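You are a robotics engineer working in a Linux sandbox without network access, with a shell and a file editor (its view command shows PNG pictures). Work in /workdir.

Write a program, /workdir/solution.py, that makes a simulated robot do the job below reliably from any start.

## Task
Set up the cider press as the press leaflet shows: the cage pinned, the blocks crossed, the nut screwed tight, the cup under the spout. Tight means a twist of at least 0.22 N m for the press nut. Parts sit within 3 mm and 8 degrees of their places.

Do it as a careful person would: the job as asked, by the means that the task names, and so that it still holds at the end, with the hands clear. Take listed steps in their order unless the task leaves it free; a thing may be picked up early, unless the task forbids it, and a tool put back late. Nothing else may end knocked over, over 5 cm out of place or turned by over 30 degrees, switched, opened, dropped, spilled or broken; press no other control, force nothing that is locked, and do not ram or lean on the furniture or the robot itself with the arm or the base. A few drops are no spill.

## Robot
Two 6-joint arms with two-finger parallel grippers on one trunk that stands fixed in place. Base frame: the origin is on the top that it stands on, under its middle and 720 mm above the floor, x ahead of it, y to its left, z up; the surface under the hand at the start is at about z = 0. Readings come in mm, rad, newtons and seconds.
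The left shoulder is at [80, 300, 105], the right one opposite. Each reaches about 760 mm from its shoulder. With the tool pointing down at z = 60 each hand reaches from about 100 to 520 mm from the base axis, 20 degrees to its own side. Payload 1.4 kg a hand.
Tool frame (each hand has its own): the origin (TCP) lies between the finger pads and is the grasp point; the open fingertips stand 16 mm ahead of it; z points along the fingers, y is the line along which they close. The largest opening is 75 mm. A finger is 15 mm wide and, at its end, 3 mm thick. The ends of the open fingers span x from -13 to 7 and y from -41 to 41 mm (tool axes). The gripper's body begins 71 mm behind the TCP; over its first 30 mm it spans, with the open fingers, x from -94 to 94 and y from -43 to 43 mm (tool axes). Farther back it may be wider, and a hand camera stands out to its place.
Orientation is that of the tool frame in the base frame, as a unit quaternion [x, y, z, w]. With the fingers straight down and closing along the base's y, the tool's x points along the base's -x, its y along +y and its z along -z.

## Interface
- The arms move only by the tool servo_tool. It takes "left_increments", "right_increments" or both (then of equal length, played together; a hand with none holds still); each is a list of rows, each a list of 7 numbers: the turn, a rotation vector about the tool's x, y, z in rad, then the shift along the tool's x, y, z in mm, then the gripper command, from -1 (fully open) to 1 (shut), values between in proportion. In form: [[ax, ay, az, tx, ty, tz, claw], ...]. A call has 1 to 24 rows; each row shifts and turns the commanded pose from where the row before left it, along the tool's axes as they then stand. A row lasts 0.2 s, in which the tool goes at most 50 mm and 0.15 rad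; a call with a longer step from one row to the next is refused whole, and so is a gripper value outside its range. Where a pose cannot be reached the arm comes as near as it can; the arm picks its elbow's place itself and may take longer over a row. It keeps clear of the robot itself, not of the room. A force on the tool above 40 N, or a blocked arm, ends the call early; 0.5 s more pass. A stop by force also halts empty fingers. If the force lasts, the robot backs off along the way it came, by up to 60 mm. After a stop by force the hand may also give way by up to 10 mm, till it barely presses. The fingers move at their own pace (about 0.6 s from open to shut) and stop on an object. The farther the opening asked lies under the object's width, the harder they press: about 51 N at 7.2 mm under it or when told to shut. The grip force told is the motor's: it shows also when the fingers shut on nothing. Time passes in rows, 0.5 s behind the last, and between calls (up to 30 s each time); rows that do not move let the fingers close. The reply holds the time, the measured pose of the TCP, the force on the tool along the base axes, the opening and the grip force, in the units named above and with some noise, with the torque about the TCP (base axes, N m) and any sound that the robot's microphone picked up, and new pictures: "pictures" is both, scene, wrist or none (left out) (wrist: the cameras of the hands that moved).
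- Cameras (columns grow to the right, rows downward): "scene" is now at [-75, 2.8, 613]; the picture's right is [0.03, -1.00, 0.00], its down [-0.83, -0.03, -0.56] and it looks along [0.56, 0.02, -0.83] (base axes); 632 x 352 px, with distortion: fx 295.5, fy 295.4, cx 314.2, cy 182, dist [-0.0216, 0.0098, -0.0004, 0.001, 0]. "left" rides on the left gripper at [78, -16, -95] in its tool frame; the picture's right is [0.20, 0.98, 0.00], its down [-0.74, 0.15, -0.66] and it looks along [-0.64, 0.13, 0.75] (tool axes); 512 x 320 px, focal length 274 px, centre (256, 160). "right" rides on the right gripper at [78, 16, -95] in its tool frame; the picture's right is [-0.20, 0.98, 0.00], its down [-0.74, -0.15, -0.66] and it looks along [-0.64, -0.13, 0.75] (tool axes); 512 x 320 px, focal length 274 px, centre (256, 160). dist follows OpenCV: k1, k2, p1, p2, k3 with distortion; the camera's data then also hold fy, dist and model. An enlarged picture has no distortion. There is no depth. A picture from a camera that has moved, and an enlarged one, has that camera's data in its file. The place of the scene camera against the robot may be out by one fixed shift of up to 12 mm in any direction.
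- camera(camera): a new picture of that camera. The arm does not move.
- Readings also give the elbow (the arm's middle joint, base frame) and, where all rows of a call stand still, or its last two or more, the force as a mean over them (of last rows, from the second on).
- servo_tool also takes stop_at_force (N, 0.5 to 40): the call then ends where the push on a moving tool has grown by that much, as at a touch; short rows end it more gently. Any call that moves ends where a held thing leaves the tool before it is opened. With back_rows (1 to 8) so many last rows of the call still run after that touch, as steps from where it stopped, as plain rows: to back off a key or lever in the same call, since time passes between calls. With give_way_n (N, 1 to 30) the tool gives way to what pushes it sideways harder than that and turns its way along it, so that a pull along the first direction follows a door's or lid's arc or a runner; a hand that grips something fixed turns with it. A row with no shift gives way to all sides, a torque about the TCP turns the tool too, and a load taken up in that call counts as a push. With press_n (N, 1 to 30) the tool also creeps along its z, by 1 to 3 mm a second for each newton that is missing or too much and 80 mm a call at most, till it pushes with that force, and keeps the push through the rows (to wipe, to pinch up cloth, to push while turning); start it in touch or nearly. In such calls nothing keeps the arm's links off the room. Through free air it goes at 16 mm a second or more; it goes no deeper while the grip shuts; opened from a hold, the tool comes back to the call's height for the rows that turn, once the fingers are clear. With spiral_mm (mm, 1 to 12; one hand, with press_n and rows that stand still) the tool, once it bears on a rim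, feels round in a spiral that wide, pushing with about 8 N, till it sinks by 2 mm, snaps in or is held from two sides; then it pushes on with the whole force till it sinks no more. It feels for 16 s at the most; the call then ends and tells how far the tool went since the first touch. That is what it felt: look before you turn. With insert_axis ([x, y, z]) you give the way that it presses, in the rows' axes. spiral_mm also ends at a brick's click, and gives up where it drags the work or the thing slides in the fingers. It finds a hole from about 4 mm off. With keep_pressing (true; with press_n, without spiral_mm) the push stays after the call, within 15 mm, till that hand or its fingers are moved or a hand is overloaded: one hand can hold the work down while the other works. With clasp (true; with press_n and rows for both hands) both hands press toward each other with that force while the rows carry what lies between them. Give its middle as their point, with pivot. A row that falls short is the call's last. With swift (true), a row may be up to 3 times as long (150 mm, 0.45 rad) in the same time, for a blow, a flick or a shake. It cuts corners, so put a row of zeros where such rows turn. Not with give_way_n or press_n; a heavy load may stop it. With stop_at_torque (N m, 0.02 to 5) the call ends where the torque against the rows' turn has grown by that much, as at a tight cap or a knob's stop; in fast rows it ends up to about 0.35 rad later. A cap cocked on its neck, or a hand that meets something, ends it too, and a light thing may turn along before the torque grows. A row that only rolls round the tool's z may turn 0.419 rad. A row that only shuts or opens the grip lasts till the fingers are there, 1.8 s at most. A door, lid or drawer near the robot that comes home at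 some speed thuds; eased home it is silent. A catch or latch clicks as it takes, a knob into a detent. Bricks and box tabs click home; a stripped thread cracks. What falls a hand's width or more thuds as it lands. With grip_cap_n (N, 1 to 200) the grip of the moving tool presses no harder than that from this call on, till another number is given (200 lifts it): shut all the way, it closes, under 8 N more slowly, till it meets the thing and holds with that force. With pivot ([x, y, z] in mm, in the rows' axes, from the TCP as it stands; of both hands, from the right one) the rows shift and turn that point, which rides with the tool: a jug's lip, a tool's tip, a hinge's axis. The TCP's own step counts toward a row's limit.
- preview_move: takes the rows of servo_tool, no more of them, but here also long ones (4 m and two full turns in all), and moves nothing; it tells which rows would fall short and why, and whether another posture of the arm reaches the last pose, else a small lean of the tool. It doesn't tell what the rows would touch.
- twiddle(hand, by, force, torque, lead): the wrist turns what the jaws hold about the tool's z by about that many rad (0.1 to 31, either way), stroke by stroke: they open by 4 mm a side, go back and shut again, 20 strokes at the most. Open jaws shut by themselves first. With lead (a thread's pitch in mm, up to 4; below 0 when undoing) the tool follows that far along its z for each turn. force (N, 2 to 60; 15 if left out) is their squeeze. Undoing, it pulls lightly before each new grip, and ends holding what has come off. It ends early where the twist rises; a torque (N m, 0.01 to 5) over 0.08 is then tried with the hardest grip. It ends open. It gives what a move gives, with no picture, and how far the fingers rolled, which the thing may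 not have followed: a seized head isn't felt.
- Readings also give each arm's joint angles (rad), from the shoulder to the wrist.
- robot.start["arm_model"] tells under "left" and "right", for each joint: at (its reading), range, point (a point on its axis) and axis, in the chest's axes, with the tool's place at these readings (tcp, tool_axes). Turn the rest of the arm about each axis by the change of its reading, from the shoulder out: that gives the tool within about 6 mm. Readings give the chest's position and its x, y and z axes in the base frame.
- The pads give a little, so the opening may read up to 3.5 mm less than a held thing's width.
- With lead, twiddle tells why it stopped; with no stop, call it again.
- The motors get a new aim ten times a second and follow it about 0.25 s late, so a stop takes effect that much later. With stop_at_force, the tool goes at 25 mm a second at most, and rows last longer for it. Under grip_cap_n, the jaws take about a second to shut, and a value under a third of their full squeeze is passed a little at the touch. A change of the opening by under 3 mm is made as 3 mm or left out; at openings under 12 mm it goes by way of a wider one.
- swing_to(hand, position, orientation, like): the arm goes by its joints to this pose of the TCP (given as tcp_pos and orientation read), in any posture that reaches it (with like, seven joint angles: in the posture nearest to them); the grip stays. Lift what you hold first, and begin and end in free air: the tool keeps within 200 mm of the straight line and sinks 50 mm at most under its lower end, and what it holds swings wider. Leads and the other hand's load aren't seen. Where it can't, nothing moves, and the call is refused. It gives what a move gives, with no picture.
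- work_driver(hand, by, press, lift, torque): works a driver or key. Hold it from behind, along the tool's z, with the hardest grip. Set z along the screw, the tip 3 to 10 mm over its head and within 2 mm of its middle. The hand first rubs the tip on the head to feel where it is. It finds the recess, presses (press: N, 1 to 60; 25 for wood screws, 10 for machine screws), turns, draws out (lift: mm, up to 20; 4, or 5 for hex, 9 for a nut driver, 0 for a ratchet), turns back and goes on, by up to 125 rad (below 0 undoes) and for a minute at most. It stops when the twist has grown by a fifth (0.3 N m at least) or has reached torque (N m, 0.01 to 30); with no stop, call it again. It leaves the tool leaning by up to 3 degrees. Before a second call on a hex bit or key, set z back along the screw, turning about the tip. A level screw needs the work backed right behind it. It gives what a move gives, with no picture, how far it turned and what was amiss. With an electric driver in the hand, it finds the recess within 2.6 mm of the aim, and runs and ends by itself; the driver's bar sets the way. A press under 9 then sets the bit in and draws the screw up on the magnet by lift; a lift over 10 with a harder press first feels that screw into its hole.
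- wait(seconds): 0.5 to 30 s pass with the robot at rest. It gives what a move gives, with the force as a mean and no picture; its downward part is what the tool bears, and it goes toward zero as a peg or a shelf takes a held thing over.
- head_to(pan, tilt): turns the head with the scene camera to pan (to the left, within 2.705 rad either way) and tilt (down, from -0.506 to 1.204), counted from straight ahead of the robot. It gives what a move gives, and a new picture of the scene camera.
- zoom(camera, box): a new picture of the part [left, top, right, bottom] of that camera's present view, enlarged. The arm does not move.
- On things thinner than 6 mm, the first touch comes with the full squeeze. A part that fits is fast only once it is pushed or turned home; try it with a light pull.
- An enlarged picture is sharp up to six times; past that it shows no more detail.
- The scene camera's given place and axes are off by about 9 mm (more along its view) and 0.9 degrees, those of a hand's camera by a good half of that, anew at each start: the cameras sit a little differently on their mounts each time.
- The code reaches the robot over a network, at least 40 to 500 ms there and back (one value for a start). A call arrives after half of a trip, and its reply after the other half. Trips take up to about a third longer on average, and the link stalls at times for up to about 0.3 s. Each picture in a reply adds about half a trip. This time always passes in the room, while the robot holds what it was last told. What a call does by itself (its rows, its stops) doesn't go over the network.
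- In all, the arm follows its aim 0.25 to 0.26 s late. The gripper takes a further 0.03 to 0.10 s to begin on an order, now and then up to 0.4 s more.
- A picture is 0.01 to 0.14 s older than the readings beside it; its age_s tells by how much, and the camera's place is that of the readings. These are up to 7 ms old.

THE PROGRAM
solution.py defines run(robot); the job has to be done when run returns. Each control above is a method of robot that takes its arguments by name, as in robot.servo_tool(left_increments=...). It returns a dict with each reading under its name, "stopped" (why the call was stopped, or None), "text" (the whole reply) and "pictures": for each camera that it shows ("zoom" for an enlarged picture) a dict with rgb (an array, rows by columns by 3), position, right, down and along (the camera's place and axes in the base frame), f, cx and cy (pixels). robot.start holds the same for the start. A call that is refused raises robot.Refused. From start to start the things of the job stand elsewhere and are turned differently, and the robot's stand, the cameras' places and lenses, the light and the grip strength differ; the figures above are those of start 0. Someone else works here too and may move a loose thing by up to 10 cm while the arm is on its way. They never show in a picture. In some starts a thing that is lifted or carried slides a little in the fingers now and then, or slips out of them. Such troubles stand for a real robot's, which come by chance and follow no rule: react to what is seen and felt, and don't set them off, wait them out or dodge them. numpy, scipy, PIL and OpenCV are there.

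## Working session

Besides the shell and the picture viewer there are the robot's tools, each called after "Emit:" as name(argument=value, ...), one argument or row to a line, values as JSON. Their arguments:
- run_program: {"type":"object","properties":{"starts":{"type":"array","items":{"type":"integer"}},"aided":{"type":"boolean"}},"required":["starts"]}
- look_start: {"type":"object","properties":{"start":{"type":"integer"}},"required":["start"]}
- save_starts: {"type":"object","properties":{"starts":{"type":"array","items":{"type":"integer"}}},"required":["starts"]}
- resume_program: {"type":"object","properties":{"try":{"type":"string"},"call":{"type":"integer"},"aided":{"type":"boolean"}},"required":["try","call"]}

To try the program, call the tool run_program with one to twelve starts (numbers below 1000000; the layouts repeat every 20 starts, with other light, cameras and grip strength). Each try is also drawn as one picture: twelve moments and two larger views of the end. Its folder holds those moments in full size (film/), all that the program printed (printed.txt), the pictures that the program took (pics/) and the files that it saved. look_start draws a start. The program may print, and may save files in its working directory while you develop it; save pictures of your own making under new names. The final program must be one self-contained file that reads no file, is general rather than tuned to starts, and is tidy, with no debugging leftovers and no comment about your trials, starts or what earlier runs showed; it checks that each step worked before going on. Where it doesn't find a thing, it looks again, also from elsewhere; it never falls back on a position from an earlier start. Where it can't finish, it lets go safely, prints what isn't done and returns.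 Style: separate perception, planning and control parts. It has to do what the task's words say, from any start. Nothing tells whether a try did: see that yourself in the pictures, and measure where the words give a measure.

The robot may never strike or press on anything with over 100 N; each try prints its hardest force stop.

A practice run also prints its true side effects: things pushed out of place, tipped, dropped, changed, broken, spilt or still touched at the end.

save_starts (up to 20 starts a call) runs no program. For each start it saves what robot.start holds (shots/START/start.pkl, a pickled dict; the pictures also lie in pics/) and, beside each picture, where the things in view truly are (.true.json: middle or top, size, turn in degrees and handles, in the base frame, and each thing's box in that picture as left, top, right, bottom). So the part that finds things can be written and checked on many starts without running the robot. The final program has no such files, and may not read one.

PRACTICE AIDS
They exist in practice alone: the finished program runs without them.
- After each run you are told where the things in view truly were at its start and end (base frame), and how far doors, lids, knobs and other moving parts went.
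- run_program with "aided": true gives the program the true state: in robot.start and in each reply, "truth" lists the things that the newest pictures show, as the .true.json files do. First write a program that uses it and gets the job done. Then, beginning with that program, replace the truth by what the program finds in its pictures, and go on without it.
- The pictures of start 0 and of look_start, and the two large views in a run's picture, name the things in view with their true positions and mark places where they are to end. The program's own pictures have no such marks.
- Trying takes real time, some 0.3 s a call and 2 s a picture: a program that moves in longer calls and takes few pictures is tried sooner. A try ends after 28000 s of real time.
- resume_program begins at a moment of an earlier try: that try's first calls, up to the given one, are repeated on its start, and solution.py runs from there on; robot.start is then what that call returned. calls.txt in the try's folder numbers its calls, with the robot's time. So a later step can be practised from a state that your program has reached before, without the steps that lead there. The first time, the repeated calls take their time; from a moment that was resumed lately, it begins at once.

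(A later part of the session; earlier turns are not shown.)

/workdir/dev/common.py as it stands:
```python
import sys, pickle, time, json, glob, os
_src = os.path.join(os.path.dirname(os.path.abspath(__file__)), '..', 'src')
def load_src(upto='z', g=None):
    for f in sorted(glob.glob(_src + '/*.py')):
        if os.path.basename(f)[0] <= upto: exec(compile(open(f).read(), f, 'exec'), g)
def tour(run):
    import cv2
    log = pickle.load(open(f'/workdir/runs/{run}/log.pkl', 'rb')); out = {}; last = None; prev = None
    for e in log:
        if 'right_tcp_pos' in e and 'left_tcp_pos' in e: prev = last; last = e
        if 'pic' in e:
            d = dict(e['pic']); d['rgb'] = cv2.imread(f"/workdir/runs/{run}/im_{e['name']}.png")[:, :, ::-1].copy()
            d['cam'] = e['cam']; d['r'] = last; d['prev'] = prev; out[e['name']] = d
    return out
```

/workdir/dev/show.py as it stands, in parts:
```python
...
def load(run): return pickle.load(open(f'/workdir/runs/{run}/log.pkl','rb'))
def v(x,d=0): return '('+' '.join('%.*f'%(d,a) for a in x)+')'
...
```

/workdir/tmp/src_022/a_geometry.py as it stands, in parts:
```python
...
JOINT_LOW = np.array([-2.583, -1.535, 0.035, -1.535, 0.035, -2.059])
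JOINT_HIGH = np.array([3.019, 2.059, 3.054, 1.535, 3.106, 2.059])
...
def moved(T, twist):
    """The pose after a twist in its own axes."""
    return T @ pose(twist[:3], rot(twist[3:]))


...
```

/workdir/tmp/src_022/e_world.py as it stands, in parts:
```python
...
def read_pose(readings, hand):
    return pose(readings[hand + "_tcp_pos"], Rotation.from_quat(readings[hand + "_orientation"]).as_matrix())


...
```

```bash
cd /workdir/dev; export OMP_NUM_THREADS=1 OPENBLAS_NUM_THREADS=1; python3 show.py 022_start15 | head -4 | cut -c1-600; cat show.py | head -60
```

```text
 0>begin  23>make_room  23>take block right 3.6 via 32>lower 
45>do low-eyed cage half 45>take low-eyed half left 1.8 57>lower  58!lower low-eyed half slipped out of fingers 58>recover  69>make_room 
69>do low-eyed cage half 69>look_again low-eyed half 69>look_for low-eyed half 107!do no low-eyed half is found within reach 107>recover  117>make_room  117>look_again low-eyed half 117>look_for low-eyed half
152>do low-eyed cage half 152>look_again low-eyed half 152>look_for low-eyed half 193!do no low-eyed half is found within reach 193>recover  203>make_room 
"""show.py RUN [from to]: lists the calls and events of a recorded try"""
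import sys; sys.path.insert(0,'/workdir/dev')
from common import *
load_src('z', globals())
from dims import KINDS as TK
np.set_printoptions(precision=1, suppress=True, linewidth=170)
TRUE={'low-eyed cage half':LOW_HALF,'high-eyed cage half':HIGH_HALF,'locking pin':PIN,'half-moon lid':LID,'pressing block':BLOCK,'thrust plate':PLATE,'thrust washer':WASHER,'tasting cup':CUP,'press nut':NUT,'cider press':PRESS}
CENTRE={k.name:np.array(TK[n][1],float) for n,k in TRUE.items() if n in TK}
CENTRE.update({'press':np.array([-12.0,0,104.5]),'nut':np.array([0,0,13.]),'cup':np.array([0,0,19.]),'pin':np.array([0,0,35.]),'washer':np.array([0,0,5.]),'plate':np.array([0,0,6.]),'block':np.array([0,0,11.])})
BY={k.name:k for k in KINDS}; NAME={k.name:n for n,k in TRUE.items()}
def true_of(truth,kind,c):
    ts=[t for t in truth if t['name']==NAME.get(kind)]
    return min(ts,key=lambda t:norm(np.array(t['centre'])-c),default=None)
def load(run): return pickle.load(open(f'/workdir/runs/{run}/log.pkl','rb'))
def v(x,d=0): return '('+' '.join('%.*f'%(d,a) for a in x)+')'
def line(i,c):
    name,kw,r=c; s='%3d'%i+(' '+name[:6] if name!='servo_tool' else '')
    for h in SIDE:
        if h+'_increments' in kw and 'refused' not in r:
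            R=np.array(kw[h+'_increments']); s+=' t%.0f %s n%d d%.1f %s F%s g%.1f'%(r['clock'],h[0],len(R),norm(R[:,3:6].sum(0)),v(r[h+'_tcp_pos'],1),v(r[h+'_ft_force']),r[h+'_finger_gap'])
            if os.environ.get('TQ'): s+=' M%s a%.3f'%(v(r[h+'_wrist_torque'],2),heading(read_pose(r,h)))
    s+=''.join(' %s=%s'%(k[:9],x) for k,x in kw.items() if 'incr' not in k and k not in('box','camera'))
    if r.get('stopped'): s+=' STOP '+r['stopped'][:90]
    if 'refused' in r: s+=' REFUSED '+r['refused']
    if r.get('text'): s+=' '.join(l for l in r['text'].split('\n') if 'sound' in l or 'heard' in l)[:100]
    return s
def seen(e,r):
    out=[]
    if e['op']=='observe' and len(e['args'])>1 and len(e['args'][1])<8:
        for f in e['args'][1]:
            if f['thing'] is None: continue
            n,T,h,lost=e['after'][f['thing']][:4]; c=apply(T,CENTRE[n]); tr=true_of(r.get('truth',[]),n,c)
            out.append('%s%s%s%s %s'%(n[:4],'*'*bool(h),'' if f in e['result'] else '?','L'*bool(lost),v(c-tr['centre'],1)+(' t%.0f/%d'%(np.degrees(tilt(T)),tr['tilt']) if tr['tilt'] or tilt(T)>0.03 else '') if tr else '@'+v(c)))
    return ' '.join(out)
if __name__=='__main__':
    LOG,EV=load(sys.argv[1]); a,b=(int(x) for x in sys.argv[2:4]) if len(sys.argv)>3 else (0,-1)
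    for i,c in enumerate(LOG):
        es=[e for e in EV if e['call']==i]
        if a<=i<=b: print(line(i,c),' '.join(seen(e,c[2]) for e in es if e['tag']=='op'))
        for e in es:
            if (e['tag'][0]=='!' and not any(o['tag'][0]=='!' for o in es[:es.index(e)]) or e['tag'][0]=='>' and (b>0 or e['tag'] not in('>let_go','>withdraw','>land','>review'))) and (b<0 or a<=i<=b):
                print(('\n' if e['tag']=='>do' and b<0 else ' ')+'%d%s'%(i,e['tag']),e.get('label','').replace('the ','') if e['tag']!='>lower' else '',end='' if b<0 else '\n')
    print()
```

```bash
cd /workdir; cat src/i_skills.py src/h_control.py
```

```text
# ======================================================================================
# Control: taking, putting and screwing, guided by the pictures
# ======================================================================================

SEATED_TWIST, MOST_TWIST = 0.25, 0.62  # N m, beyond the joints' own friction
HUB_SQUEEZE = 46.0  # N; with this the pads slip round the nut's hub at about twice the twist that is asked
LAST_TURN = 0.55  # rad; about twice as far as a seated nut still follows the pads


class Skills:
    def __init__(self, world, watcher, planner, arms):
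        self.world, self.watcher, self.planner, self.arms = world, watcher, planner, arms
        self.origin = []  # the place on the table that the load came from, if it did
        self.source = (np.eye(4), False)  # the tool's pose when it took the load; whether that was a part of the press

    # ---- getting about

    def go(self, hand, q):
        other = next(h for h in SIDE if h != hand)
        for mover, goal in ((other, PARK), (hand, q)):
            if not self.planner.parked(mover) if goal is PARK else abs(self.world.joints(mover) - goal).max() > 0.01:
                self.arms.travel(mover, self.planner.route(mover, goal, self.arms.load[mover]))

    def go_to(self, hand, T):
        if joint_room(self.planner.posture(hand, T)) < -0.02:
            raise Trouble("a pose is out of reach")
        self.go(hand, inverse(hand, T))

    def park(self):
        self.go("left", PARK)

    def unfold(self):
        """From the start, both arms go up and back, out of the head's view."""
        world, arms = self.world, self.arms
        for hand in SIDE:
            arms.follow(hand, [(shifted(world.read[hand], 70 * UP) @ pose(R=ry(-0.45)), FAST)])
            arms.travel(hand, [(world.joints(hand) + (PARK - world.joints(hand)) * n / 12, 1.0) for n in range(1, 13)])

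    def withdraw(self, hand):
        """Takes a hand up from whatever it is at. A load that has hardly left its place stays there."""
        world, arms, thing = self.world, self.arms, self.arms.load[hand]
        if not self.planner.parked(hand):
            arms.relax(hand)
            if thing and arms.miss(hand, self.source[0], 1) < 9:
                arms.glide(hand, self.source[:1], SLOW)
                arms.release(hand, arms.width[hand] + RELEASE_ROOM)
                thing.fitted = self.source[1]
            elif not thing and arms.claw[hand] == 1 and world.gap[hand] > 3:
                arms.move_fingers(hand, world.gap[hand] + 10)
            arms.travel(hand, [(raised(hand, world.joints(hand), height), 0.2) for height in (20, 40)])

    def back_off(self, hand, near):
        """Takes the fingers out by way of a near pose, to where the hand's camera sees what they have left."""
        hover = self.planner.hover_pose(hand, near, round(self.world.gap[hand]), self.planner.obstacles(hand))
        self.arms.glide(hand, [near, hover], 9)

    def look_from(self, hand, point, distance=330.0):
        """Brings a hand's camera to see a point and gives its picture; None if there is no such view."""
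        q = self.planner.view(hand, np.array(point, float), distance)
        if q is not None:
            self.arms.set_gap(hand, 75)
            self.go(hand, q)
            return self.watcher.hand_picture(hand)

    def fail(self, hand, tool, why):
        """Gives up a move. The planner then prefers other poses of the tool, and the arm's place is checked anew."""
        self.planner.shunned.append((hand, tool))
        self.world.distrust(hand)
        raise Trouble(why)

    # ---- taking

    def grasp(self, hand, thing, grip, squeeze):
        """Brings the open fingers round a thing, looking on the way, and shuts them."""
        world, arms, name = self.world, self.arms, thing.kind.name
        planned = world.pose(thing)

        def check_place():
            if thing.lost or norm((world.pose(thing) - planned)[:3, 3]) > 14:
                raise Trouble(f"the {name} is not where it was")

        if world.doubt(hand, planned @ grip.tool) > 4:
            if picture := self.look_from(hand, world.centre(thing), 260):
                self.watcher.observe(picture, [thing], most=8)
                check_place()
        wide = grip.opening(PICK_ROOM)
        arms.set_gap(hand, wide)
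        try:
            self.go_to(hand, self.planner.hover_pose(hand, near_pose(world.pose(thing), grip), wide, self.planner.obstacles(hand)))
        except Trouble as trouble:
            self.fail(hand, planned @ grip.tool, str(trouble))
        self.watcher.look(hand, [thing])
        check_place()
        arms.glide(hand, [near_pose(world.pose(thing), grip)])
        shown = self.watcher.sees(hand, thing)
        check_place()
        T = world.pose(thing)
        if not shown:
            self.fail(hand, T @ grip.tool, f"the {name} does not show before the fingers")
        if self.planner.pick_site(thing, [10 * UP]).clearance(hand, grip, T) < -3.5:
            raise Trouble(f"there is no room for the fingers at the {name}")
        arrived = arms.settle(hand, near_pose(T, grip), 2.0, 25)
        if not arrived or arms.glide(hand, [T @ grip.tool], SLOW, stop_at_force=TOUCH) or not arms.settle(hand, T @ grip.tool, 1.1):
            self.fail(hand, T @ grip.tool, f"the fingers did not get to the {name}")
        if not arms.shut(hand, grip, squeeze):
            self.fail(hand, T @ grip.tool, f"the fingers did not shut well on the {name}")

    def take(self, plan):
        world, arms, hand, thing = self.world, self.arms, plan.hand, plan.thing
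        fitted = thing.fitted
        world.turn_frame(thing, plan.spin)
        self.grasp(hand, thing, plan.grip, CUP_SQUEEZE if thing.kind is CUP else FULL_SQUEEZE)
        self.origin, self.source = [] if fitted else [world.pose(thing)], (world.tool(hand), fitted)
        arms.take_load(hand, thing, plan.grip)
        way = [shifted(world.tool(hand), shift) for shift in reversed(plan.way)]
        if arms.glide(hand, way, 8, stop_at_force=30 if fitted else None) or norm((world.tool(hand) - way[-1])[:3, 3]) > 20:
            raise Trouble(f"the {thing.kind.name} does not come free")
        self.watcher.look(hand, [thing])

    def drag(self, thing, hand, tool, shift, after):
        """Slides a thing along the table with a fingertip, toward the pose that it is to have after that."""
        world, arms, planned = self.world, self.arms, self.world.centre(thing)
        arms.set_gap(hand, 0)
        self.go_to(hand, shifted(tool, 20 * UP))
        if not self.watcher.inspect(hand, thing) or norm(world.centre(thing) - planned) > 14:
            self.fail(hand, tool, f"the {thing.kind.name} is not where it was")
        tool = shifted(tool, world.centre(thing) - planned)
        arms.settle(hand, shifted(tool, 20 * UP), 1.0, 25)
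        arms.glide(hand, [tool], SLOW)
        arms.settle(hand, tool, 0.8)
        first = world.tool(hand)
        arms.glide(hand, [shifted(first, s - TIP_DIP * UP) for s in (0 * UP, shift)], SLOW, stop_at_force=TOUCH)
        T, gone = world.pose(thing), (world.tool(hand) - first)[:3, 3] * [1, 1, 0]
        world.turn_frame(thing, inv(T) @ (shifted(after, gone - shift) if norm(gone) > 0.6 * norm(shift) else shifted(T, gone)))
        world.loosen(thing, 5, 0.2)
        arms.glide(hand, [shifted(world.tool(hand), -3 * unit(shift))], SLOW)
        self.back_off(hand, shifted(world.tool(hand), 30 * UP))
        if not self.watcher.inspect(hand, thing):
            self.fail(hand, tool, f"the {thing.kind.name} did not follow the finger")

    # ---- putting

    def carrying(self, site, spin, shift):
        """The tool's pose that has the load at a site but for a shift, by the latest estimate."""
        return shifted(site.goal() @ spin, shift) @ self.arms.grip(site.thing.hand).tool

    def align(self, site, target, within, most):
        """Looks and corrects until the load is at a target, which moves with the estimate. Tells whether it got there."""
        thing, hand = site.thing, site.thing.hand
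        for _ in range(3):
            self.watcher.inspect(hand, thing, site.landmarks)
            small = self.arms.miss(hand, target()) < within + 1.2
            if not self.arms.settle(hand, target(), within, most):
                return False
            if small:
                break
        return True

    def descend(self, site, spin, way, surely):
        """Carries the load along a way to a site. Gives the tool's poses at the points that it has reached."""
        hand, trail = site.thing.hand, []
        for n, shift in enumerate(way):
            target = functools.partial(self.carrying, site, spin, shift)
            precise = n > 0 and norm(shift[:2]) < 14 and (n < 2 or shift[2] < 17)
            if n > 0 and self.arms.glide(hand, [target()], SLOW, stop_at_force=TOUCH):
                break
            if not self.align(site, target, 0.85 if precise else 1.6, 10 if n else 40):
                break
            if surely:
                self.check_load(site, site.goal() @ spin)
            trail.append(self.world.tool(hand))
        return trail

    def land(self, site, spin, exactly):
        """Sets the load on its ground. Pushed along there it would drag that too, so it is put right by small hops.
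        Tells whether it is down."""
        world, arms, thing, hand = self.world, self.arms, site.thing, site.thing.hand
        target = functools.partial(self.carrying, site, spin, site.way[-1] * [1, 1, 0] + 0.3 * UP)
        arms.glide(hand, [target()], SLOW, stop_at_force=TOUCH)
        for n in range(3):
            arms.hand_over(hand)
            self.watcher.inspect(hand, thing, site.landmarks)
            if arms.above(hand, target()) > 1.6:
                arms.glide(hand, [shifted(world.tool(hand), -min(arms.above(hand, target()), 6) * UP)], SLOW, bear=False)
            if arms.above(hand, target()) > 3.2 or arms.miss(hand, target(), 0) > 7:
                return False
            if not exactly or arms.miss(hand, target(), 0) < 1.1 + 0.25 * n:
                break
            level = shifted(target(), arms.above(hand, target()) * UP)
            arms.glide(hand, [shifted(world.tool(hand), 5 * UP), shifted(level, 5 * UP), level], CREEP)
        return True

    def lower(self, site, surely=True):
        """Brings the load down at a site. Where it meets something it backs out and tries again, aiming away from the side
        that it had strayed to. If it need not go surely to its place, it stays where it meets the ground."""
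        world, arms, thing, hand = self.world, self.arms, site.thing, site.thing.hand
        index = site.best(hand, arms.grip(hand), -3.5)[1]
        if index is None:
            raise Trouble(f"the {thing.kind.name} cannot be put down as it is held")
        spin, way = site.spins[index], np.array(site.way)
        if arms.miss(hand, self.carrying(site, spin, way[0])) > 12:
            self.go_to(hand, self.carrying(site, spin, way[0]))
        for _ in range(3):
            world.loosen(thing, 1.0, 0.03)
            trail = self.descend(site, spin, way, surely)
            n = min(len(trail), len(way) - 1)
            if len(trail) == len(way) and (self.land(site, spin, surely and thing.kind not in GUIDED) or not surely):
                return
            strayed = arms.offsets(hand, self.carrying(site, spin, site.way[n])).mean(0)[:2]
            if n > 0 and norm(strayed) < 4:
                way[n - 1:n + 1, :2] -= 0.6 * strayed.clip(-2, 2)
            world.jolt(0.5, 0.005)
            arms.relax(hand)
            arms.glide(hand, trail[::-1], 8)
        self.fail(hand, self.carrying(site, spin, 0 * UP), f"the {thing.kind.name} does not go into its place")

    def check_load(self, site, T):
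        thing, hand = site.thing, site.thing.hand
        for mark in site.landmarks:
            if mark.lost or (mark.kind is PRESS and mark.misses > 1):
                raise Trouble(f"the {mark.kind.name} is not where it was")
        if thing.misses > 3 or site.clearance(hand, self.arms.grip(hand), T) < -4.5:
            raise Trouble(f"the {thing.kind.name} has slid in the fingers")

    def let_go(self, site):
        world, arms, thing, hand = self.world, self.arms, site.thing, site.thing.hand
        grip, T = arms.grip(hand), world.pose(thing)
        arms.release(hand, site.opening(hand, grip, T))
        thing.fitted = bool(site.landmarks) and thing.kind is not CUP
        self.back_off(hand, near_pose(T, grip))
        for neighbour in site.landmarks[1:]:
            world.loosen(neighbour, 0.6)
        return self.watcher.inspect(hand, thing, site.landmarks)

    def put(self, site, surely=True):
        """Puts the load down at a site. Tells whether it shows there afterwards."""
        self.lower(site, surely)
        return self.let_go(site)

    def set_down(self, thing):
        """Puts the load back where it came from, or else on a free spot."""
        site = self.planner.aside(thing, self.arms.grip(thing.hand), self.origin)
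        self.origin = []
        if not site:
            raise Trouble(f"there is no spot for the {thing.kind.name}")
        self.put(site, surely=False)

    # ---- screwing

    def note_turn(self, nut, angle, doubt):
        """Takes in that the nut has been turned clockwise."""
        nut.turns += angle / (2 * np.pi)
        self.world.turn_frame(nut, pose([0, 0, -PITCH * angle / (2 * np.pi)], rz(-angle)))
        self.world.loosen(nut, 0.2 + 0.06 * angle, [0.005, 0.005, doubt])
        self.world.jolt(0.4, 0.01)

    def stir(self, nut, angle, landmarks):
        """Runs the loose nut down its thread: one fingertip goes round and pushes a wing."""
        world, arms, (hand, R) = self.world, self.arms, self.planner.stir(nut)
        arms.set_gap(hand, 0)
        self.go_to(hand, shifted(stirring(world.pose(nut), R, heading(world.pose(nut)) + np.pi / 2), 28 * UP))
        self.find_nut(hand, nut, landmarks)
        T = world.pose(nut)
        circle = [shifted(stirring(T, R, heading(T) + np.pi / 2 - a), -UP * PITCH * a / (2 * np.pi))
                  for a in np.linspace(0, angle + 1.3, round(6 * angle) + 8)]
        arms.settle(hand, shifted(circle[0], 28 * UP), 1.5, 90)
        if arms.glide(hand, circle[:1], SLOW, stop_at_force=TOUCH) or not arms.settle(hand, circle[0], 1.5):
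            raise Trouble("the fingertip did not get between the nut's wings")
        self.note_turn(nut, angle, 0.3)
        if arms.glide(hand, circle[1:] + circle[-2:-5:-1], 9):
            raise Trouble("the fingertip was stopped on its way round")
        self.back_off(hand, shifted(circle[-4], 26 * UP))
        self.find_nut(hand, nut, landmarks)

    def stroke(self, nut, landmarks):
        """Turns the nut by its hub as far as the arm goes. Where the twist rises it goes on until the nut stays behind
        while the pads slip round it; that is kept short, as a lasting twist shifts the stack. Tells whether it is tight."""
        world, arms, (hand, grip, spin, angle) = self.world, self.arms, self.planner.stroke(nut)
        world.turn_frame(nut, spin)
        self.grasp(hand, nut, grip, HUB_SQUEEZE)
        first = world.tool(hand)

        def turned():
            return -wrap(heading(world.tool(hand) @ inv(first)) + angle / 2) + angle / 2

        def turn(by, pace, twist):
            axis, T = pose(world.pose(nut)[:3, 3]), world.tool(hand)
            arc = [axis @ pose([0, 0, -PITCH * a / (2 * np.pi)], rz(-a)) @ inv(axis) @ T for a in np.linspace(0, by, round(8 * by) + 2)]
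            return arms.glide(hand, arc[1:], pace, stop_at_torque=twist) and "torque grew" in arms.readings["stopped"]

        seated = turn(angle, TURNING, SEATED_TWIST)
        hard = seated and turn(np.clip(angle + 0.1 - turned(), 0.1, LAST_TURN), STEADY, MOST_TWIST)
        self.note_turn(nut, turned(), 0.05)
        unslipped = heading(world.pose(nut))
        arms.move_fingers(hand, grip.opening(PICK_ROOM))
        self.back_off(hand, shifted(world.tool(hand), 28 * UP))
        shown = self.find_nut(hand, nut, landmarks)
        slip = wrap(2 * (heading(world.pose(nut)) - unslipped)) / 2
        return hard or (seated and shown and 0.18 < slip < 0.9)

    def find_nut(self, hand, nut, landmarks):
        """Looks how the nut stands after it has been turned. Tells whether it shows."""
        pictures = [self.watcher.hand_picture(hand), self.watcher.scene_picture(self.world.centre(nut), 65)]
        self.watcher.find_turn(nut, pictures)
        return any([nut in self.watcher.observe(picture, [*landmarks, nut]) for picture in pictures])


# ======================================================================================
# Control: moving the arms and the fingers
# ======================================================================================

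FAST, CARRY, TURNING, STEADY, SLOW, CREEP = 44.0, 32.0, 26.0, 12.0, 5.0, 1.8  # mm a row; 330 mm count as one rad
MOST_ROWS = 24
TOUCH, CUP_SQUEEZE, FULL_SQUEEZE = 18.0, 18.0, 200.0  # N
MOST_STRAIN = 13.0  # mm; friction alone holds the tool back by less
PAD_CORNERS = PAD + np.array([[20, 0, 0], [-20, 0, 0], [0, 25, 0], [0, -25, 0]])


def row_time(A, B, pace):
    twist = twist_between(A, B)
    return max(norm(twist[:3]), 330 * norm(twist[3:])) / pace


def paced(start, legs):
    """Poses a row apart, through legs (pose, pace), starting and ending gently. Also gives the legs left over."""
    poses, times = [start], [0.0]
    while legs and times[-1] < MOST_ROWS - 6:
        T, pace = legs[0]
        time, left = row_time(poses[-1], T, pace), MOST_ROWS - 4 - times[-1]
        poses.append(T if time <= left else moved(poses[-1], twist_between(poses[-1], T) * left / time))
        times.append(times[-1] + min(time, left) + 1e-9)
        legs = legs[1:] if time <= left else legs
    ramp = min(2.5, times[-1] / 2)
    middles = np.arange(math.ceil(times[-1] + ramp + 0.2)) + 0.5
    speeds = np.minimum(np.minimum(middles, middles[::-1]), max(ramp, 0.5))
    at = np.interp(np.cumsum(speeds) / speeds.sum() * times[-1], times, np.arange(len(times))).clip(max=len(times) - 1 - 1e-9)
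    return [moved(poses[int(a)], twist_between(poses[int(a)], poses[int(a) + 1]) * (a % 1)) for a in at], legs


class Arms:
    def __init__(self, robot, world):
        self.robot, self.world, self.readings = robot, world, robot.start
        self.claw = {hand: -1.0 for hand in SIDE}
        self.load = {hand: None for hand in SIDE}
        self.width = {hand: 0.0 for hand in SIDE}
        self.borne = {hand: (0.0, PAD) for hand in SIDE}  # the weight that the command allows for, and where it hangs
        self.aim = dict(world.read)  # where the tool would be if nothing had held it back since it went through free air
        self.short = False  # the last call ended at a row that the arm could not reach

    def play(self, hand, poses, bear=True, **options):
        """Sends the arm from the first pose through the others, one a row. Tells whether it was stopped."""
        thing, first = self.load[hand], braced(hand, poses[0], *self.borne[hand])
        middle = apply(self.world.filter.value[thing], thing.shape.centre) if thing else PAD
        self.borne[hand] = (thing.kind.weight if thing and bear else 0.0, middle)
        self.aim[hand] = self.aim[hand] @ inv(poses[0]) @ poses[-1]
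        poses = [first] + [braced(hand, T, *self.borne[hand]) for T in poses[1:]]
        twists = [twist_between(A, B) for A, B in zip(poses, poses[1:])]
        rows = [[*map(float, twist[3:]), *map(float, twist[:3]), self.claw[hand]] for twist in twists]
        try:
            self.readings = self.robot.servo_tool(**{hand + "_increments": rows}, **options)
        except self.robot.Refused as refusal:
            raise Trouble(f"a move was refused ({refusal})")
        self.world.take(self.readings)
        width, stopped, self.short = self.width[hand], self.readings["stopped"] or "", "out of reach" in self.readings["text"]
        if stopped or self.short:
            self.aim[hand] = self.world.read[hand]
        if thing and ("left the tool" in stopped or self.world.gap[hand] < max(width - 7, width / 2)):
            self.unload(hand)
            thing.fallen = True
            raise Trouble(f"the {thing.kind.name} slipped out of the fingers")
        return bool(stopped)

    def follow(self, hand, legs, **options):
        """Moves the tool through legs (pose as the arm reads it, pace). Tells whether it was stopped."""
        poses = [self.world.read[hand]]
        while legs:
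            start = poses[-1]
            poses, legs = paced(start, legs)
            if self.play(hand, [start] + poses, **options):
                return True
            if self.short:
                break
        return False

    def travel(self, hand, route):
        top, world = CARRY if self.load[hand] else FAST, self.world
        legs = [(forward(hand, world.joints_to_read(hand, forward(hand, q)).clip(JOINT_LOW + 0.04, JOINT_HIGH - 0.04)),
                 np.clip(top * room, STEADY, top)) for q, room in route]
        stopped = self.follow(hand, legs)
        self.aim[hand] = world.read[hand]
        if stopped or (legs and norm((world.read[hand] - legs[-1][0])[:3, 3]) > 30):
            raise Trouble("the arm was stopped on its way")

    def strain(self, hand):
        """How far the tool is held back, sideways or downward."""
        return norm(np.minimum((self.aim[hand] - self.world.read[hand])[:3, 3], [np.inf, np.inf, 0]))

    def relax(self, hand):
        """Takes back what the arm presses against something."""
        if self.strain(hand) > MOST_STRAIN / 2:
            self.play(hand, [self.aim[hand]] + paced(self.aim[hand], [(self.world.read[hand], STEADY)])[0])
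            self.aim[hand] = self.world.read[hand]

    def glide(self, hand, poses, pace=STEADY, **options):
        """Moves the tool straight through true poses. Tells whether it was stopped."""
        return self.follow(hand, [(self.world.pose_to_read(hand, T), pace) for T in poses], **options)

    def offsets(self, hand, T):
        """How the corners of the load, or else of the pads, are shifted from where this tool pose has them."""
        thing = self.load[hand]
        points = apply(self.world.filter.value[thing], thing.shape.hull) if thing else PAD_CORNERS
        return apply(self.world.tool(hand), points) - apply(T, points)

    def miss(self, hand, T, height=0.5):
        """The usual size of those shifts; height counts by the given share."""
        return math.sqrt(((self.offsets(hand, T) * [1, 1, height]) ** 2).sum(1).mean())

    def above(self, hand, T):
        return self.offsets(hand, T)[:, 2].mean()

    def settle(self, hand, T, within, most=9.0):
        """The joints are soft, so what is left of a move is made up for; in all by `most`, in case something is in
        the way. Tells whether the tool has about got there."""
        for n in range(4):
            tool = self.world.tool(hand)
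            better = moved(tool, twist_between(tool, T) * (0.75 if n else 1.0))
            most -= math.sqrt((self.offsets(hand, better).clip([-np.inf, -np.inf, 0]) ** 2).sum(1).mean())
            if self.miss(hand, T) <= within + 0.15 * n or most < 0 or self.strain(hand) > MOST_STRAIN:
                break
            self.glide(hand, [better], SLOW)
        return self.miss(hand, T) < within + 2

    def set_gap(self, hand, gap):
        self.claw[hand] = float(np.clip(1 - gap / 37.5, -1, 1))

    def move_fingers(self, hand, gap, **options):
        self.set_gap(hand, gap)
        self.play(hand, [self.world.read[hand]] * 2, **options)

    def shut(self, hand, grip, squeeze):
        """Shuts the fingers. Tells whether they stop as far apart as the grip has it."""
        self.move_fingers(hand, 0, grip_cap_n=squeeze)
        return -5 < self.world.gap[hand] - grip.width < 3.5

    def take_load(self, hand, thing, grip):
        self.world.attach(thing, hand, grip.tool)
        self.load[hand], self.width[hand] = thing, grip.width

    def grip(self, hand):
        """How the hand holds its load now."""
        return Grip(inv(self.world.filter.value[self.load[hand]]), self.width[hand])

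    def unload(self, hand):
        self.world.detach(self.load[hand])
        self.load[hand] = None

    def hand_over(self, hand):
        """Lets the ground take over the load's weight."""
        if self.borne[hand][0]:
            self.play(hand, [self.world.read[hand]] * 3, bear=False)

    def release(self, hand, gap):
        self.hand_over(hand)
        self.unload(hand)
        self.move_fingers(hand, gap)
```

```bash
cd /workdir/dev; export OMP_NUM_THREADS=1 OPENBLAS_NUM_THREADS=1; python3 show.py 022_start15 45 68 | cut -c1-260; python3 - <<'EOF'
from show import *
LOG,EV=load('022_start15')
for i in range(50,70):
    for t in LOG[i][2].get('truth',[]):
        if t['name'].startswith('low'): print(i,t['centre'],t['tilt'],t.get('turn'))
print(LOG[58][2].get('text'))
# path of the tool in call 58
T=read_pose(LOG[56][2] if 'left_tcp_pos' in LOG[56][2] else LOG[55][2],'left')
for i in (57,58):
    if 'left_increments' in LOG[i][1]:
        T=read_pose(next(LOG[k][2] for k in range(i-1,0,-1) if 'left_tcp_pos' in LOG[k][2]),'left')
        for r in LOG[i][1]['left_increments']:
            T=moved(T,np.array(r[3:6]+r[:3])); print(i,v(T[:3,3]),v(T[:3,2],2))
EOF
```

```text
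 45 zoom bloc (0.4 0.1 -0.9) 
 45>do low-eyed cage half
 45>take low-eyed half left 1.8
 46 t78 r n16 d451.2 (371.5 -299.4 390.4) F(1 0 1) g38.2 
 47 t81 l n13 d358.4 (279.8 422.8 102.4) F(-2 -3 -1) g75.0 
 48 camera low- (-0.4 1.2 -0.4) t7/7
 49 t83 l n7 d147.8 (412.4 477.2 142.5) F(4 3 2) g26.4 
 50 camera low- (-0.3 1.3 -0.5) t7/7
 51 t85 l n6 d39.4 (437.2 468.0 116.7) F(-0 0 2) g26.4 
 52 camera low- (-0.3 1.2 -0.5) t7/7
 53 t87 l n2 d5.7 (435.8 465.8 110.0) F(0 0 0) g26.4 
 54 t89 l n7 d22.0 (433.9 463.4 88.0) F(1 0 1) g26.4 stop_at_f=18.0 
 55 t90 l n1 d0.0 (434.0 464.0 87.1) F(0 1 1) g10.2 grip_cap_=200.0 
 56 t92 l n6 d35.2 (433.9 465.2 113.9) F(3 2 -2) g10.2 stop_at_f=None 
 57 camera low-* (-0.6 2.4 0.3) t7/8
 57>lower 
 58 t94 l n21 d504.0 (456.8 404.9 184.0) F(-0 0 0) g0.0 STOP stopped in row 6 (left hand): the held thing left the tool; the commanded pose is now the heard: thud 
 58!lower low-eyed half slipped out of fingers
 58>recover 
 58>withdraw left
 59 t96 l n6 d34.7 (456.8 404.5 216.5) F(-6 -3 -5) g0.0 
 59>withdraw right
 60 t99 l n10 d238.4 (366.3 298.6 406.5) F(2 1 -2) g0.0 
 61 zoom 
 62 zoom 
 63 zoom 
 64 zoom 
 65 zoom 
 66 zoom 
 67 zoom 
 68 zoom 
 68>review 

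50 [410.0, 426.0, 48.0] 7 None
51 [410.0, 426.0, 48.0] 7 None
52 [410.0, 426.0, 48.0] 7 None
53 [410.0, 426.0, 48.0] 7 None
54 [410.0, 426.0, 48.0] 7 None
55 [409.0, 427.0, 48.0] 7 None
56 [409.0, 426.0, 75.0] 8 None
57 [409.0, 426.0, 75.0] 8 None
58 [307.0, 635.0, -639.0] 96 None
59 [-244.0, 568.0, -678.0] 82 None
60 [-244.0, 565.0, -679.0] 77 None
61 [-244.0, 565.0, -679.0] 77 None
62 [-244.0, 565.0, -679.0] 77 None
63 [-244.0, 565.0, -679.0] 77 None
64 [-244.0, 565.0, -679.0] 77 None
65 [-244.0, 565.0, -679.0] 77 None
66 [-244.0, 565.0, -679.0] 77 None
67 [-244.0, 565.0, -679.0] 77 None
68 [-244.0, 565.0, -679.0] 77 None
69 [-244.0, 565.0, -679.0] 77 None
clock: 94.2
left_tcp_pos: [456.8, 404.9, 184.0]
left_orientation: [0.176, 0.945, -0.108, 0.253]
left_ft_force: [-0.5, 0.5, 0.3]
left_wrist_torque: [-0.03, -0.01, -0.01]
left_finger_gap: 0.0
left_grip_force: 36.4
left_joint angles: [-0.375, 0.38, 0.0, 1.159, 1.258, 1.122, -0.665]
left_elbow: [170.0, 342.9, 349.9]
right_tcp_pos: [371.5, -299.3, 390.3]
right_orientation: [-0.006, 0.79, 0.001, 0.614]
right_ft_force: [0.2, 0.3, 0.3]
right_wrist_torque: [0.01, -0.01, -0.01]
right_finger_gap: 38.2
right_grip_force: 0.0
right_joint angles: [-0.003, -0.506, 0.0, 1.649, 0.677, 1.559, -0.01]
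right_elbow: [-47.9, -300.0, 336.0]
left joints allow a turn about the tool's z of: [1.396, -2.793]
chest position: [0.1, -0.1, 105.0]
chest axes: [[1.0, 0.0, 0.0], [0.0, 1.0, 0.0], [0.0, 0.0, 1.0]]
head pan, tilt: [0.002, 1.0]
heard: thud
stopped in row 6 (left hand): the held thing left the tool; the commanded pose is now the measured one
58 (435 465 120) (0.48 -0.30 -0.82)
58 (436 466 139) (0.48 -0.30 -0.82)
58 (435 465 170) (0.48 -0.30 -0.82)
58 (445 439 175) (0.46 -0.30 -0.84)
58 (455 410 176) (0.43 -0.29 -0.86)
58 (463 380 178) (0.40 -0.28 -0.87)
58 (469 349 181) (0.38 -0.27 -0.88)
58 (474 319 183) (0.37 -0.25 -0.89)
58 (475 291 186) (0.36 -0.24 -0.90)
58 (475 260 189) (0.36 -0.22 -0.91)
58 (473 229 192) (0.36 -0.21 -0.91)
58 (469 198 195) (0.37 -0.20 -0.91)
58 (463 168 199) (0.38 -0.19 -0.91)
58 (455 138 203) (0.39 -0.18 -0.90)
58 (444 109 207) (0.41 -0.18 -0.90)
58 (432 80 211) (0.43 -0.18 -0.89)
58 (418 53 216) (0.44 -0.18 -0.88)
58 (402 26 221) (0.46 -0.19 -0.86)
58 (385 1 226) (0.49 -0.20 -0.85)
58 (373 -14 229) (0.50 -0.21 -0.84)
58 (370 -19 230) (0.50 -0.21 -0.84)
```

```bash
cd /workdir/dev; export OMP_NUM_THREADS=1 OPENBLAS_NUM_THREADS=1; python3 show.py 022_start88 | sed -n 4,14p | cut -c1-420; cat blocks.py | head -20
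```

```text
156>do far locking pin 156>take pin right 0.2 165>lower 
193>do locking pin by spout 193>look_again pin 193>look_for pin 202>take pin right 0.2 214>lower 
244>do far lid 244>take lid right 1.4 253>lower  293!lower lid does not go into its place 293>recover  294>set_down lid 294>lower  314!lower lid does not go into its place 314>recover  315>set_down lid 315>lower  316!lower arm was stopped on its way 316>recover  317>set_down lid 317>lower  318!lower arm was stopped on its way 318>recover  319>set_down lid 319>lower 
350>do far lid 350>take lid right 1.3 360>lower 
396>do near lid 396>take lid right 0.6 398!take lid is not where it was 398>recover 
408>do near lid 408>take lid right 0.6 410!take lid is not where it was 410>recover  420>look_again lid 420>look_for lid
429>do near lid 429>take lid right 0.6 437>lower 
467>do left lower block 467>take block right 3.6 via 469!take block is not where it was 469>recover  479>look_again block 479>look_for block
496>do left lower block 496>take block right 3.6 via 506>lower  520>take block right 1.5 528>lower 
553>do right lower block 553>take block right 3.5 via 563>lower  576>take block right 1.4 586>lower 
608>do far upper block 608>take block right 1.4 619>lower 
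"""blocks.py RUN KIND from: how the believed and the true places of a kind's loose things change"""
from show import *
LOG,EV=load(sys.argv[1]); k=sys.argv[2]; last=None; lt=None
for i,c in enumerate(LOG):
    if i<int(sys.argv[3]): continue
    tr=[(tuple(int(x) for x in t['centre']),int(t['yaw']),t['tilt']) for t in c[2].get('truth',[]) if t['name']==NAME[k] and t['centre'][2]<60]
    if tr and not set(tr)<=(lt or set()): print(i,'   true',tr); lt=(lt or set())|set(tr)
    for e in EV:
        if e['call']==i and 'op' in e:
            b=[(apply(r[1],CENTRE[k]),np.degrees(heading(r[1])),np.degrees(tilt(r[1])),r[3]) for r in e['after'] if r[0]==k and apply(r[1],CENTRE[k])[2]<60]
            if last is None or len(b)!=len(last) or any(norm(x[0]-y[0])>4 or x[3]!=y[3] for x,y in zip(b,last)): print(i,e['op'],[v(x[0])+'y%.0f t%.0f'%x[1:3]+'L'*bool(x[3]) for x in b]); last=b
```

```bash
cd /workdir/dev; export OMP_NUM_THREADS=1 OPENBLAS_NUM_THREADS=1; python3 show.py 022_start88 253 330 | cut -c1-230
```

```text
253 camera lid* (-1.3 -2.0 1.6) t0/1
 253>lower 
254 t308 r n21 d340.3 (347.0 -170.6 218.1) F(-2 -1 -3) g14.5 
255 t309 r n2 d23.7 (335.7 -148.9 212.4) F(1 -1 0) g14.5 
256 camera pres (-0.4 -0.6 0.6) low- (-0.1 -0.8 -0.3) high (-0.1 0.3 -0.2) lid* (0.2 -0.5 1.1) t1/1
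257 zoom pres (-0.4 -0.6 0.6) low- (-0.0 -0.8 -0.3) high (-0.2 0.4 -0.2) lid* (0.2 -0.3 0.9) t1/1
258 t311 r n3 d4.8 (332.6 -150.2 206.8) F(3 2 2) g14.5 
259 t312 r n2 d1.4 (332.9 -149.7 205.8) F(-2 -2 -4) g14.5 
260 camera pres (-0.4 -0.6 0.6) low- (0.1 -0.6 -0.3) high (-0.1 0.2 -0.2) lid* (-0.0 -0.8 1.8)
261 zoom pres (-0.4 -0.6 0.6) low- (0.0 -0.8 -0.3) high (-0.1 0.3 -0.2) lid* (-0.2 -0.6 1.4)
262 t315 r n9 d26.9 (317.2 -148.8 184.7) F(1 0 1) g14.5 stop_at_f=18.0 
263 camera pres (-0.4 -0.6 0.6) low- (0.0 -0.8 -0.3) high (-0.1 0.3 -0.2) lid* (-0.4 0.2 0.7)
264 zoom pres (-0.4 -0.6 0.6) low- (-0.0 -0.9 -0.3) high (-0.1 0.3 -0.2) lid* (-0.4 0.2 0.8)
265 t316 r n2 d1.2 (314.6 -148.9 185.5) F(4 2 1) g14.5 
266 t317 r n1 d1.2 (315.3 -149.5 185.3) F(-4 -2 -4) g14.5 
267 t318 r n1 d0.9 (315.3 -148.1 185.3) F(-1 -0 -1) g14.5 
268 t320 r n6 d18.4 (314.2 -148.9 172.0) F(-3 -3 -0) g14.7 stop_at_f=18.0 
269 camera pres (-0.4 -0.6 0.6) low- (-1.0 -1.0 -0.3) high (-1.0 -0.6 -0.2) lid* (-1.9 -0.7 1.1) t0/11
270 zoom pres (-0.4 -0.6 0.6) low- (-0.9 -1.0 -0.3) high (-1.0 -0.7 -0.2) lid* (-1.2 -0.3 1.2) t2/11
271 t321 r n4 d6.0 (313.8 -149.9 167.8) F(-7 -4 -1) g14.7 
272 t322 r n1 d2.1 (314.7 -150.7 166.3) F(-8 -2 -1) g14.7 
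273 t323 r n2 d1.5 (314.4 -149.8 166.5) F(-2 -2 2) g14.7 
274 camera pres (-0.4 -0.6 0.6) low- (-1.7 -1.1 -0.3) high (-2.2 0.1 -0.3) lid*? (-4.3 -0.6 0.9) t1/20
275 zoom pres (-0.4 -0.6 0.6) low- (-1.3 -1.2 -0.3) high (-1.8 -0.1 -0.3) lid*? (-4.2 -0.7 0.8) t1/20
276 t325 r n2 d2.8 (314.6 -149.9 166.6) F(-1 -0 4) g14.7 
277 camera pres (-0.4 -0.6 0.6) low- (-1.1 -1.3 -0.3) high (-1.4 -0.2 -0.3) lid*? (-4.1 -1.7 0.9) t1/20
278 zoom pres (-0.4 -0.6 0.6) low- (-0.9 -1.3 -0.3) high (-1.1 -0.3 -0.3) lid*? (-4.0 -1.7 0.9) t1/20 
279 t326 r n2 d14.4 (312.2 -149.8 165.4) F(-1 -2 -2) g14.7 
280 t329 r n9 d45.9 (332.2 -147.2 206.3) F(-2 0 -4) g14.7 
281 camera pres (-0.4 -0.6 0.6) low- (-0.7 -1.2 -0.3) high (-0.8 -0.6 -0.3) lid* (-0.1 -0.9 1.6) t22/22
282 zoom pres (-0.6 -0.5 0.6) low- (-0.8 -1.1 -0.3) high (-0.9 -0.4 -0.3) lid* (-0.2 -0.5 1.4) t22/22
283 t334 r n23 d4.8 (336.5 -149.7 190.6) F(-0 0 1) g14.7 
284 t336 r n7 d1.1 (336.5 -149.8 190.3) F(2 1 6) g14.7 
285 t338 r n17 d9.9 (336.2 -150.0 190.1) F(-0 1 4) g14.7 
286 t339 r n17 d10.1 (335.7 -150.0 189.7) F(1 2 8) g14.7 
287 t341 r n17 d10.4 (334.9 -150.3 189.0) F(-3 -1 5) g14.7  
288 camera pres (-0.8 -0.9 0.6) low- (-1.2 -1.4 -0.3) high (-0.9 -0.9 -0.3) lid* (-0.7 -1.0 0.5) t16/17
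289 zoom pres (-0.5 -0.6 0.6) low- (-0.8 -1.1 -0.3) high (-0.6 -0.5 -0.3) lid* (-0.4 -0.5 0.5) t16/17
290 t344 r n22 d14.5 (334.1 -149.6 186.9) F(-2 1 8) g14.7 
291 t345 r n17 d12.5 (333.6 -149.2 186.4) F(0 1 9) g14.7 
292 t346 r n17 d12.9 (333.2 -148.3 185.8) F(6 3 14) g14.7 
293 t348 r n16 d13.4 (332.9 -149.0 185.4) F(-1 0 12) g14.7 
 293!lower lid does not go into its place
 293>recover 
 293>withdraw left
 293>withdraw right
294 t349 r n6 d35.4 (326.7 -152.8 197.3) F(-1 0 -2) g14.7 
 294>set_down lid
 294>lower 
295 t354 r n21 d322.0 (364.3 -499.3 134.7) F(-1 -0 0) g14.7 
296 t356 r n3 d49.9 (362.8 -498.5 85.1) F(-1 -1 2) g14.7 
297 camera lid* (0.0 -2.6 0.3) t6/7
298 zoom lid* (-0.3 -2.4 -0.3) t7/7
299 t359 r n11 d7.2 (375.8 -501.3 72.8) F(-4 2 -2) g14.7 
300 t360 r n5 d9.8 (373.5 -499.7 70.9) F(-3 1 -0) g14.7 
301 t362 r n4 d9.2 (367.4 -497.2 72.9) F(2 -1 -1) g14.7 
302 t362 r n3 d5.8 (367.5 -496.7 72.7) F(1 -1 -1) g14.7  
303 camera lid* (-1.0 -2.7 1.0) t2/3
304 zoom lid* (-0.6 -2.1 0.5) t3/3
305 t364 r n4 d8.3 (365.6 -495.6 72.6) F(2 -0 -1) g14.7 
306 t365 r n3 d6.3 (365.6 -495.6 72.7) F(0 -0 -2) g14.7 
307 t366 r n3 d6.2 (364.3 -493.7 73.8) F(-8 3 -3) g14.7 
308 t367 r n3 d6.0 (363.6 -495.1 74.0) F(-2 1 -2) g14.7  
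309 camera lid* (-0.8 -2.3 1.1) t2/2
310 zoom lid* (-0.7 -2.1 0.9) t2/2
311 t368 r n4 d7.9 (363.6 -495.0 74.0) F(-0 1 -2) g14.7 
312 t370 r n3 d5.8 (363.4 -495.2 74.0) F(1 -0 -1) g14.7 
313 t370 r n3 d5.9 (362.4 -494.2 73.7) F(1 -1 -1) g14.7 
314 t372 r n3 d6.5 (362.3 -494.2 73.7) F(1 -1 -1) g14.7 
 314!lower lid does not go into its place
 314>recover 
 314>withdraw left
 314>withdraw right
315 t373 r n6 d40.5 (364.9 -495.8 112.1) F(-3 1 -2) g14.7 
 315>set_down lid
 315>lower 
316 t374 r n21 d422.1 (364.9 -495.9 112.0) F(1 0 -1) g14.7 
 316!lower arm was stopped on its way
 316>recover 
 316>withdraw left
 316>withdraw right
317 t376 r n6 d40.2 (364.4 -495.8 152.1) F(2 -2 -1) g14.7 
 317>set_down lid
 317>lower 
318 t378 r n21 d453.8 (360.6 -493.8 187.4) F(-5 3 -6) g14.7 
 318!lower arm was stopped on its way
 318>recover 
 318>withdraw left
 318>withdraw right
319 t380 r n6 d40.2 (356.5 -491.0 227.1) F(0 -0 -2) g14.7 
 319>set_down lid
 319>lower 
320 t385 r n22 d509.2 (268.9 -12.6 227.7) F(1 -0 -2) g14.7 
321 t388 r n10 d166.6 (226.4 24.7 73.8) F(-0 -1 -0) g14.7 
322 camera lid* (1.7 0.3 1.8) t2/3
323 zoom lid* (-0.4 0.5 0.6) t3/3
324 t390 r n7 d19.6 (236.3 13.0 65.4) F(-0 0 -0) g14.7 
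325 t391 r n2 d3.3 (238.8 11.6 65.6) F(-1 -1 -2) g14.7 
326 camera lid* (-0.3 0.0 0.3) t0/1
327 zoom lid* (-0.6 0.1 0.1) t0/1
328 t392 r n2 d3.4 (238.7 11.6 65.5) F(-1 -1 -1) g14.7 
329 t393 r n1 d2.4 (240.7 9.9 65.6) F(-0 -0 -0) g14.7 
330 camera lid* (-0.6 0.5 0.5) t0/1
```

```bash
cd /workdir/dev; export OMP_NUM_THREADS=1 OPENBLAS_NUM_THREADS=1; python3 - <<'EOF'
from show import *
LOG,EV=load('022_start88')
last=None
for i in list(range(150,160,9))+list(range(244,296))+list(range(350,470,6)):
    s=' '.join('%s%s y%.0f t%d'%(t['name'][:4],v(t['centre']),t['yaw'],t['tilt']) for t in LOG[i][2].get('truth',[]) if t['name'][:4] in('low-','high','half') and t['centre'][2]>80)
    if s and s!=last: print(i,s); last=s
for i in (292,300,301,313,315,316,317,318):
    r=LOG[i][2]; print(i,np.round(r['right_joint angles'],2),r['stopped'],[l for l in r.get('text','').split('\n') if 'reach' in l or 'row' in l])
print(JOINT_LOW,JOINT_HIGH)
EOF
sed -n '/^316/,/^317/p' ../runs/022_start88/calls.txt | cut -c1-200 | head -5
```

```text
150 low-(293 -122 93) y-90 t0 high(293 -189 93) y-90 t0
244 low-(292 -122 93) y-90 t0 high(292 -189 93) y-90 t0
254 low-(292 -122 93) y-90 t0 high(292 -189 93) y-90 t0 half(355 -175 190) y-90 t3
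255 low-(292 -122 93) y-90 t0 high(292 -189 93) y-90 t0 half(343 -155 185) y-90 t1
258 low-(292 -122 93) y-90 t0 high(292 -189 93) y-90 t0 half(340 -156 179) y-90 t0
259 low-(292 -122 93) y-90 t0 high(292 -189 93) y-90 t0 half(340 -155 178) y-90 t0
262 low-(292 -122 93) y-90 t0 high(292 -189 93) y-90 t0 half(325 -156 157) y-90 t0
265 low-(292 -122 93) y-90 t0 high(292 -189 93) y-90 t0 half(323 -155 157) y-90 t0
267 low-(292 -122 93) y-90 t0 high(292 -189 93) y-90 t0 half(323 -155 157) y-90 t1
268 low-(293 -122 93) y-90 t0 high(293 -188 93) y-90 t0 half(324 -155 144) y-88 t11
271 low-(293 -122 93) y-90 t0 high(294 -189 93) y-90 t0 half(325 -155 141) y-86 t18
272 low-(294 -122 93) y-89 t0 high(295 -189 93) y-90 t0 half(325 -155 139) y-86 t20
276 low-(294 -122 93) y-89 t0 high(295 -189 93) y-90 t0 half(325 -154 139) y-86 t20
279 low-(294 -122 93) y-89 t0 high(295 -189 93) y-90 t0 half(324 -155 138) y-86 t19
280 low-(294 -122 93) y-89 t0 high(295 -189 93) y-90 t0 half(344 -151 178) y-86 t22
283 low-(294 -122 93) y-89 t0 high(295 -189 93) y-90 t0 half(347 -154 163) y-88 t17
286 low-(294 -122 93) y-89 t0 high(295 -189 93) y-90 t0 half(346 -154 163) y-88 t17
290 low-(294 -122 93) y-89 t0 high(295 -189 93) y-90 t0 half(346 -154 161) y-89 t19
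291 low-(294 -122 93) y-89 t0 high(295 -189 93) y-90 t0 half(345 -153 161) y-89 t20
292 low-(294 -122 93) y-89 t0 high(295 -189 93) y-90 t0 half(345 -153 160) y-88 t20
293 low-(294 -122 93) y-89 t0 high(295 -189 93) y-90 t0 half(344 -153 160) y-88 t20
294 low-(294 -122 93) y-89 t0 high(295 -189 93) y-90 t0 half(338 -157 170) y-88 t21
295 low-(294 -122 93) y-89 t0 high(295 -189 93) y-90 t0 half(370 -493 108) y-89 t15
350 low-(294 -122 93) y-89 t0 high(295 -189 93) y-90 t0
362 low-(294 -122 93) y-89 t0 high(295 -189 93) y-90 t0 half(336 -160 184) y-90 t0
368 low-(294 -122 93) y-89 t0 high(295 -189 93) y-90 t0 half(342 -155 180) y-90 t0
374 low-(294 -122 93) y-89 t0 high(295 -189 93) y-90 t0 half(325 -154 140) y-90 t1
380 low-(294 -122 93) y-89 t0 high(295 -189 93) y-90 t0 half(324 -155 128) y-90 t0
386 low-(294 -122 93) y-89 t0 high(295 -189 93) y-90 t0 half(327 -155 124) y-90 t0
392 low-(294 -122 93) y-89 t0 high(295 -189 93) y-90 t0 half(325 -156 124) y-90 t0
440 low-(294 -122 93) y-89 t0 high(295 -189 93) y-90 t0 half(248 -161 184) y93 t2 half(325 -156 124) y-90 t0
446 low-(294 -122 93) y-89 t0 high(295 -189 93) y-90 t0 half(245 -155 181) y91 t0 half(325 -156 124) y-90 t0
452 low-(294 -122 93) y-89 t0 high(295 -189 93) y-90 t0 half(262 -157 139) y91 t0 half(325 -156 124) y-90 t0
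458 low-(294 -122 93) y-89 t0 high(295 -189 93) y-90 t0 half(262 -156 128) y90 t1 half(325 -156 124) y-90 t0
464 low-(294 -122 93) y-89 t0 high(295 -189 93) y-90 t0 half(261 -154 124) y90 t0 half(325 -156 124) y-90 t0
292 [0.4 0.3 0.  1.3 1.5 1.5 0.2] None []
300 [-0.5  0.7  0.   1.1  1.5  1.6 -0.7] None []
301 [-0.5  0.7  0.   1.1  1.5  1.6 -0.7] None []
313 [-0.5  0.7  0.   1.2  1.5  1.6 -0.7] None []
315 [-0.5  0.6  0.   1.2  1.5  1.6 -0.7] None []
316 [-0.5  0.6  0.   1.2  1.5  1.6 -0.7] None []
317 [-0.5  0.5  0.   1.1  1.5  1.6 -0.7] None []
318 [-0.5  0.4  0.   1.1  1.5  1.6 -0.7] None []
[-2.6 -1.5  0.  -1.5  0.  -2.1] [3.  2.1 3.1 1.5 3.1 2.1]
316 374.5 s servo_tool
317 376.3 s servo_tool
```

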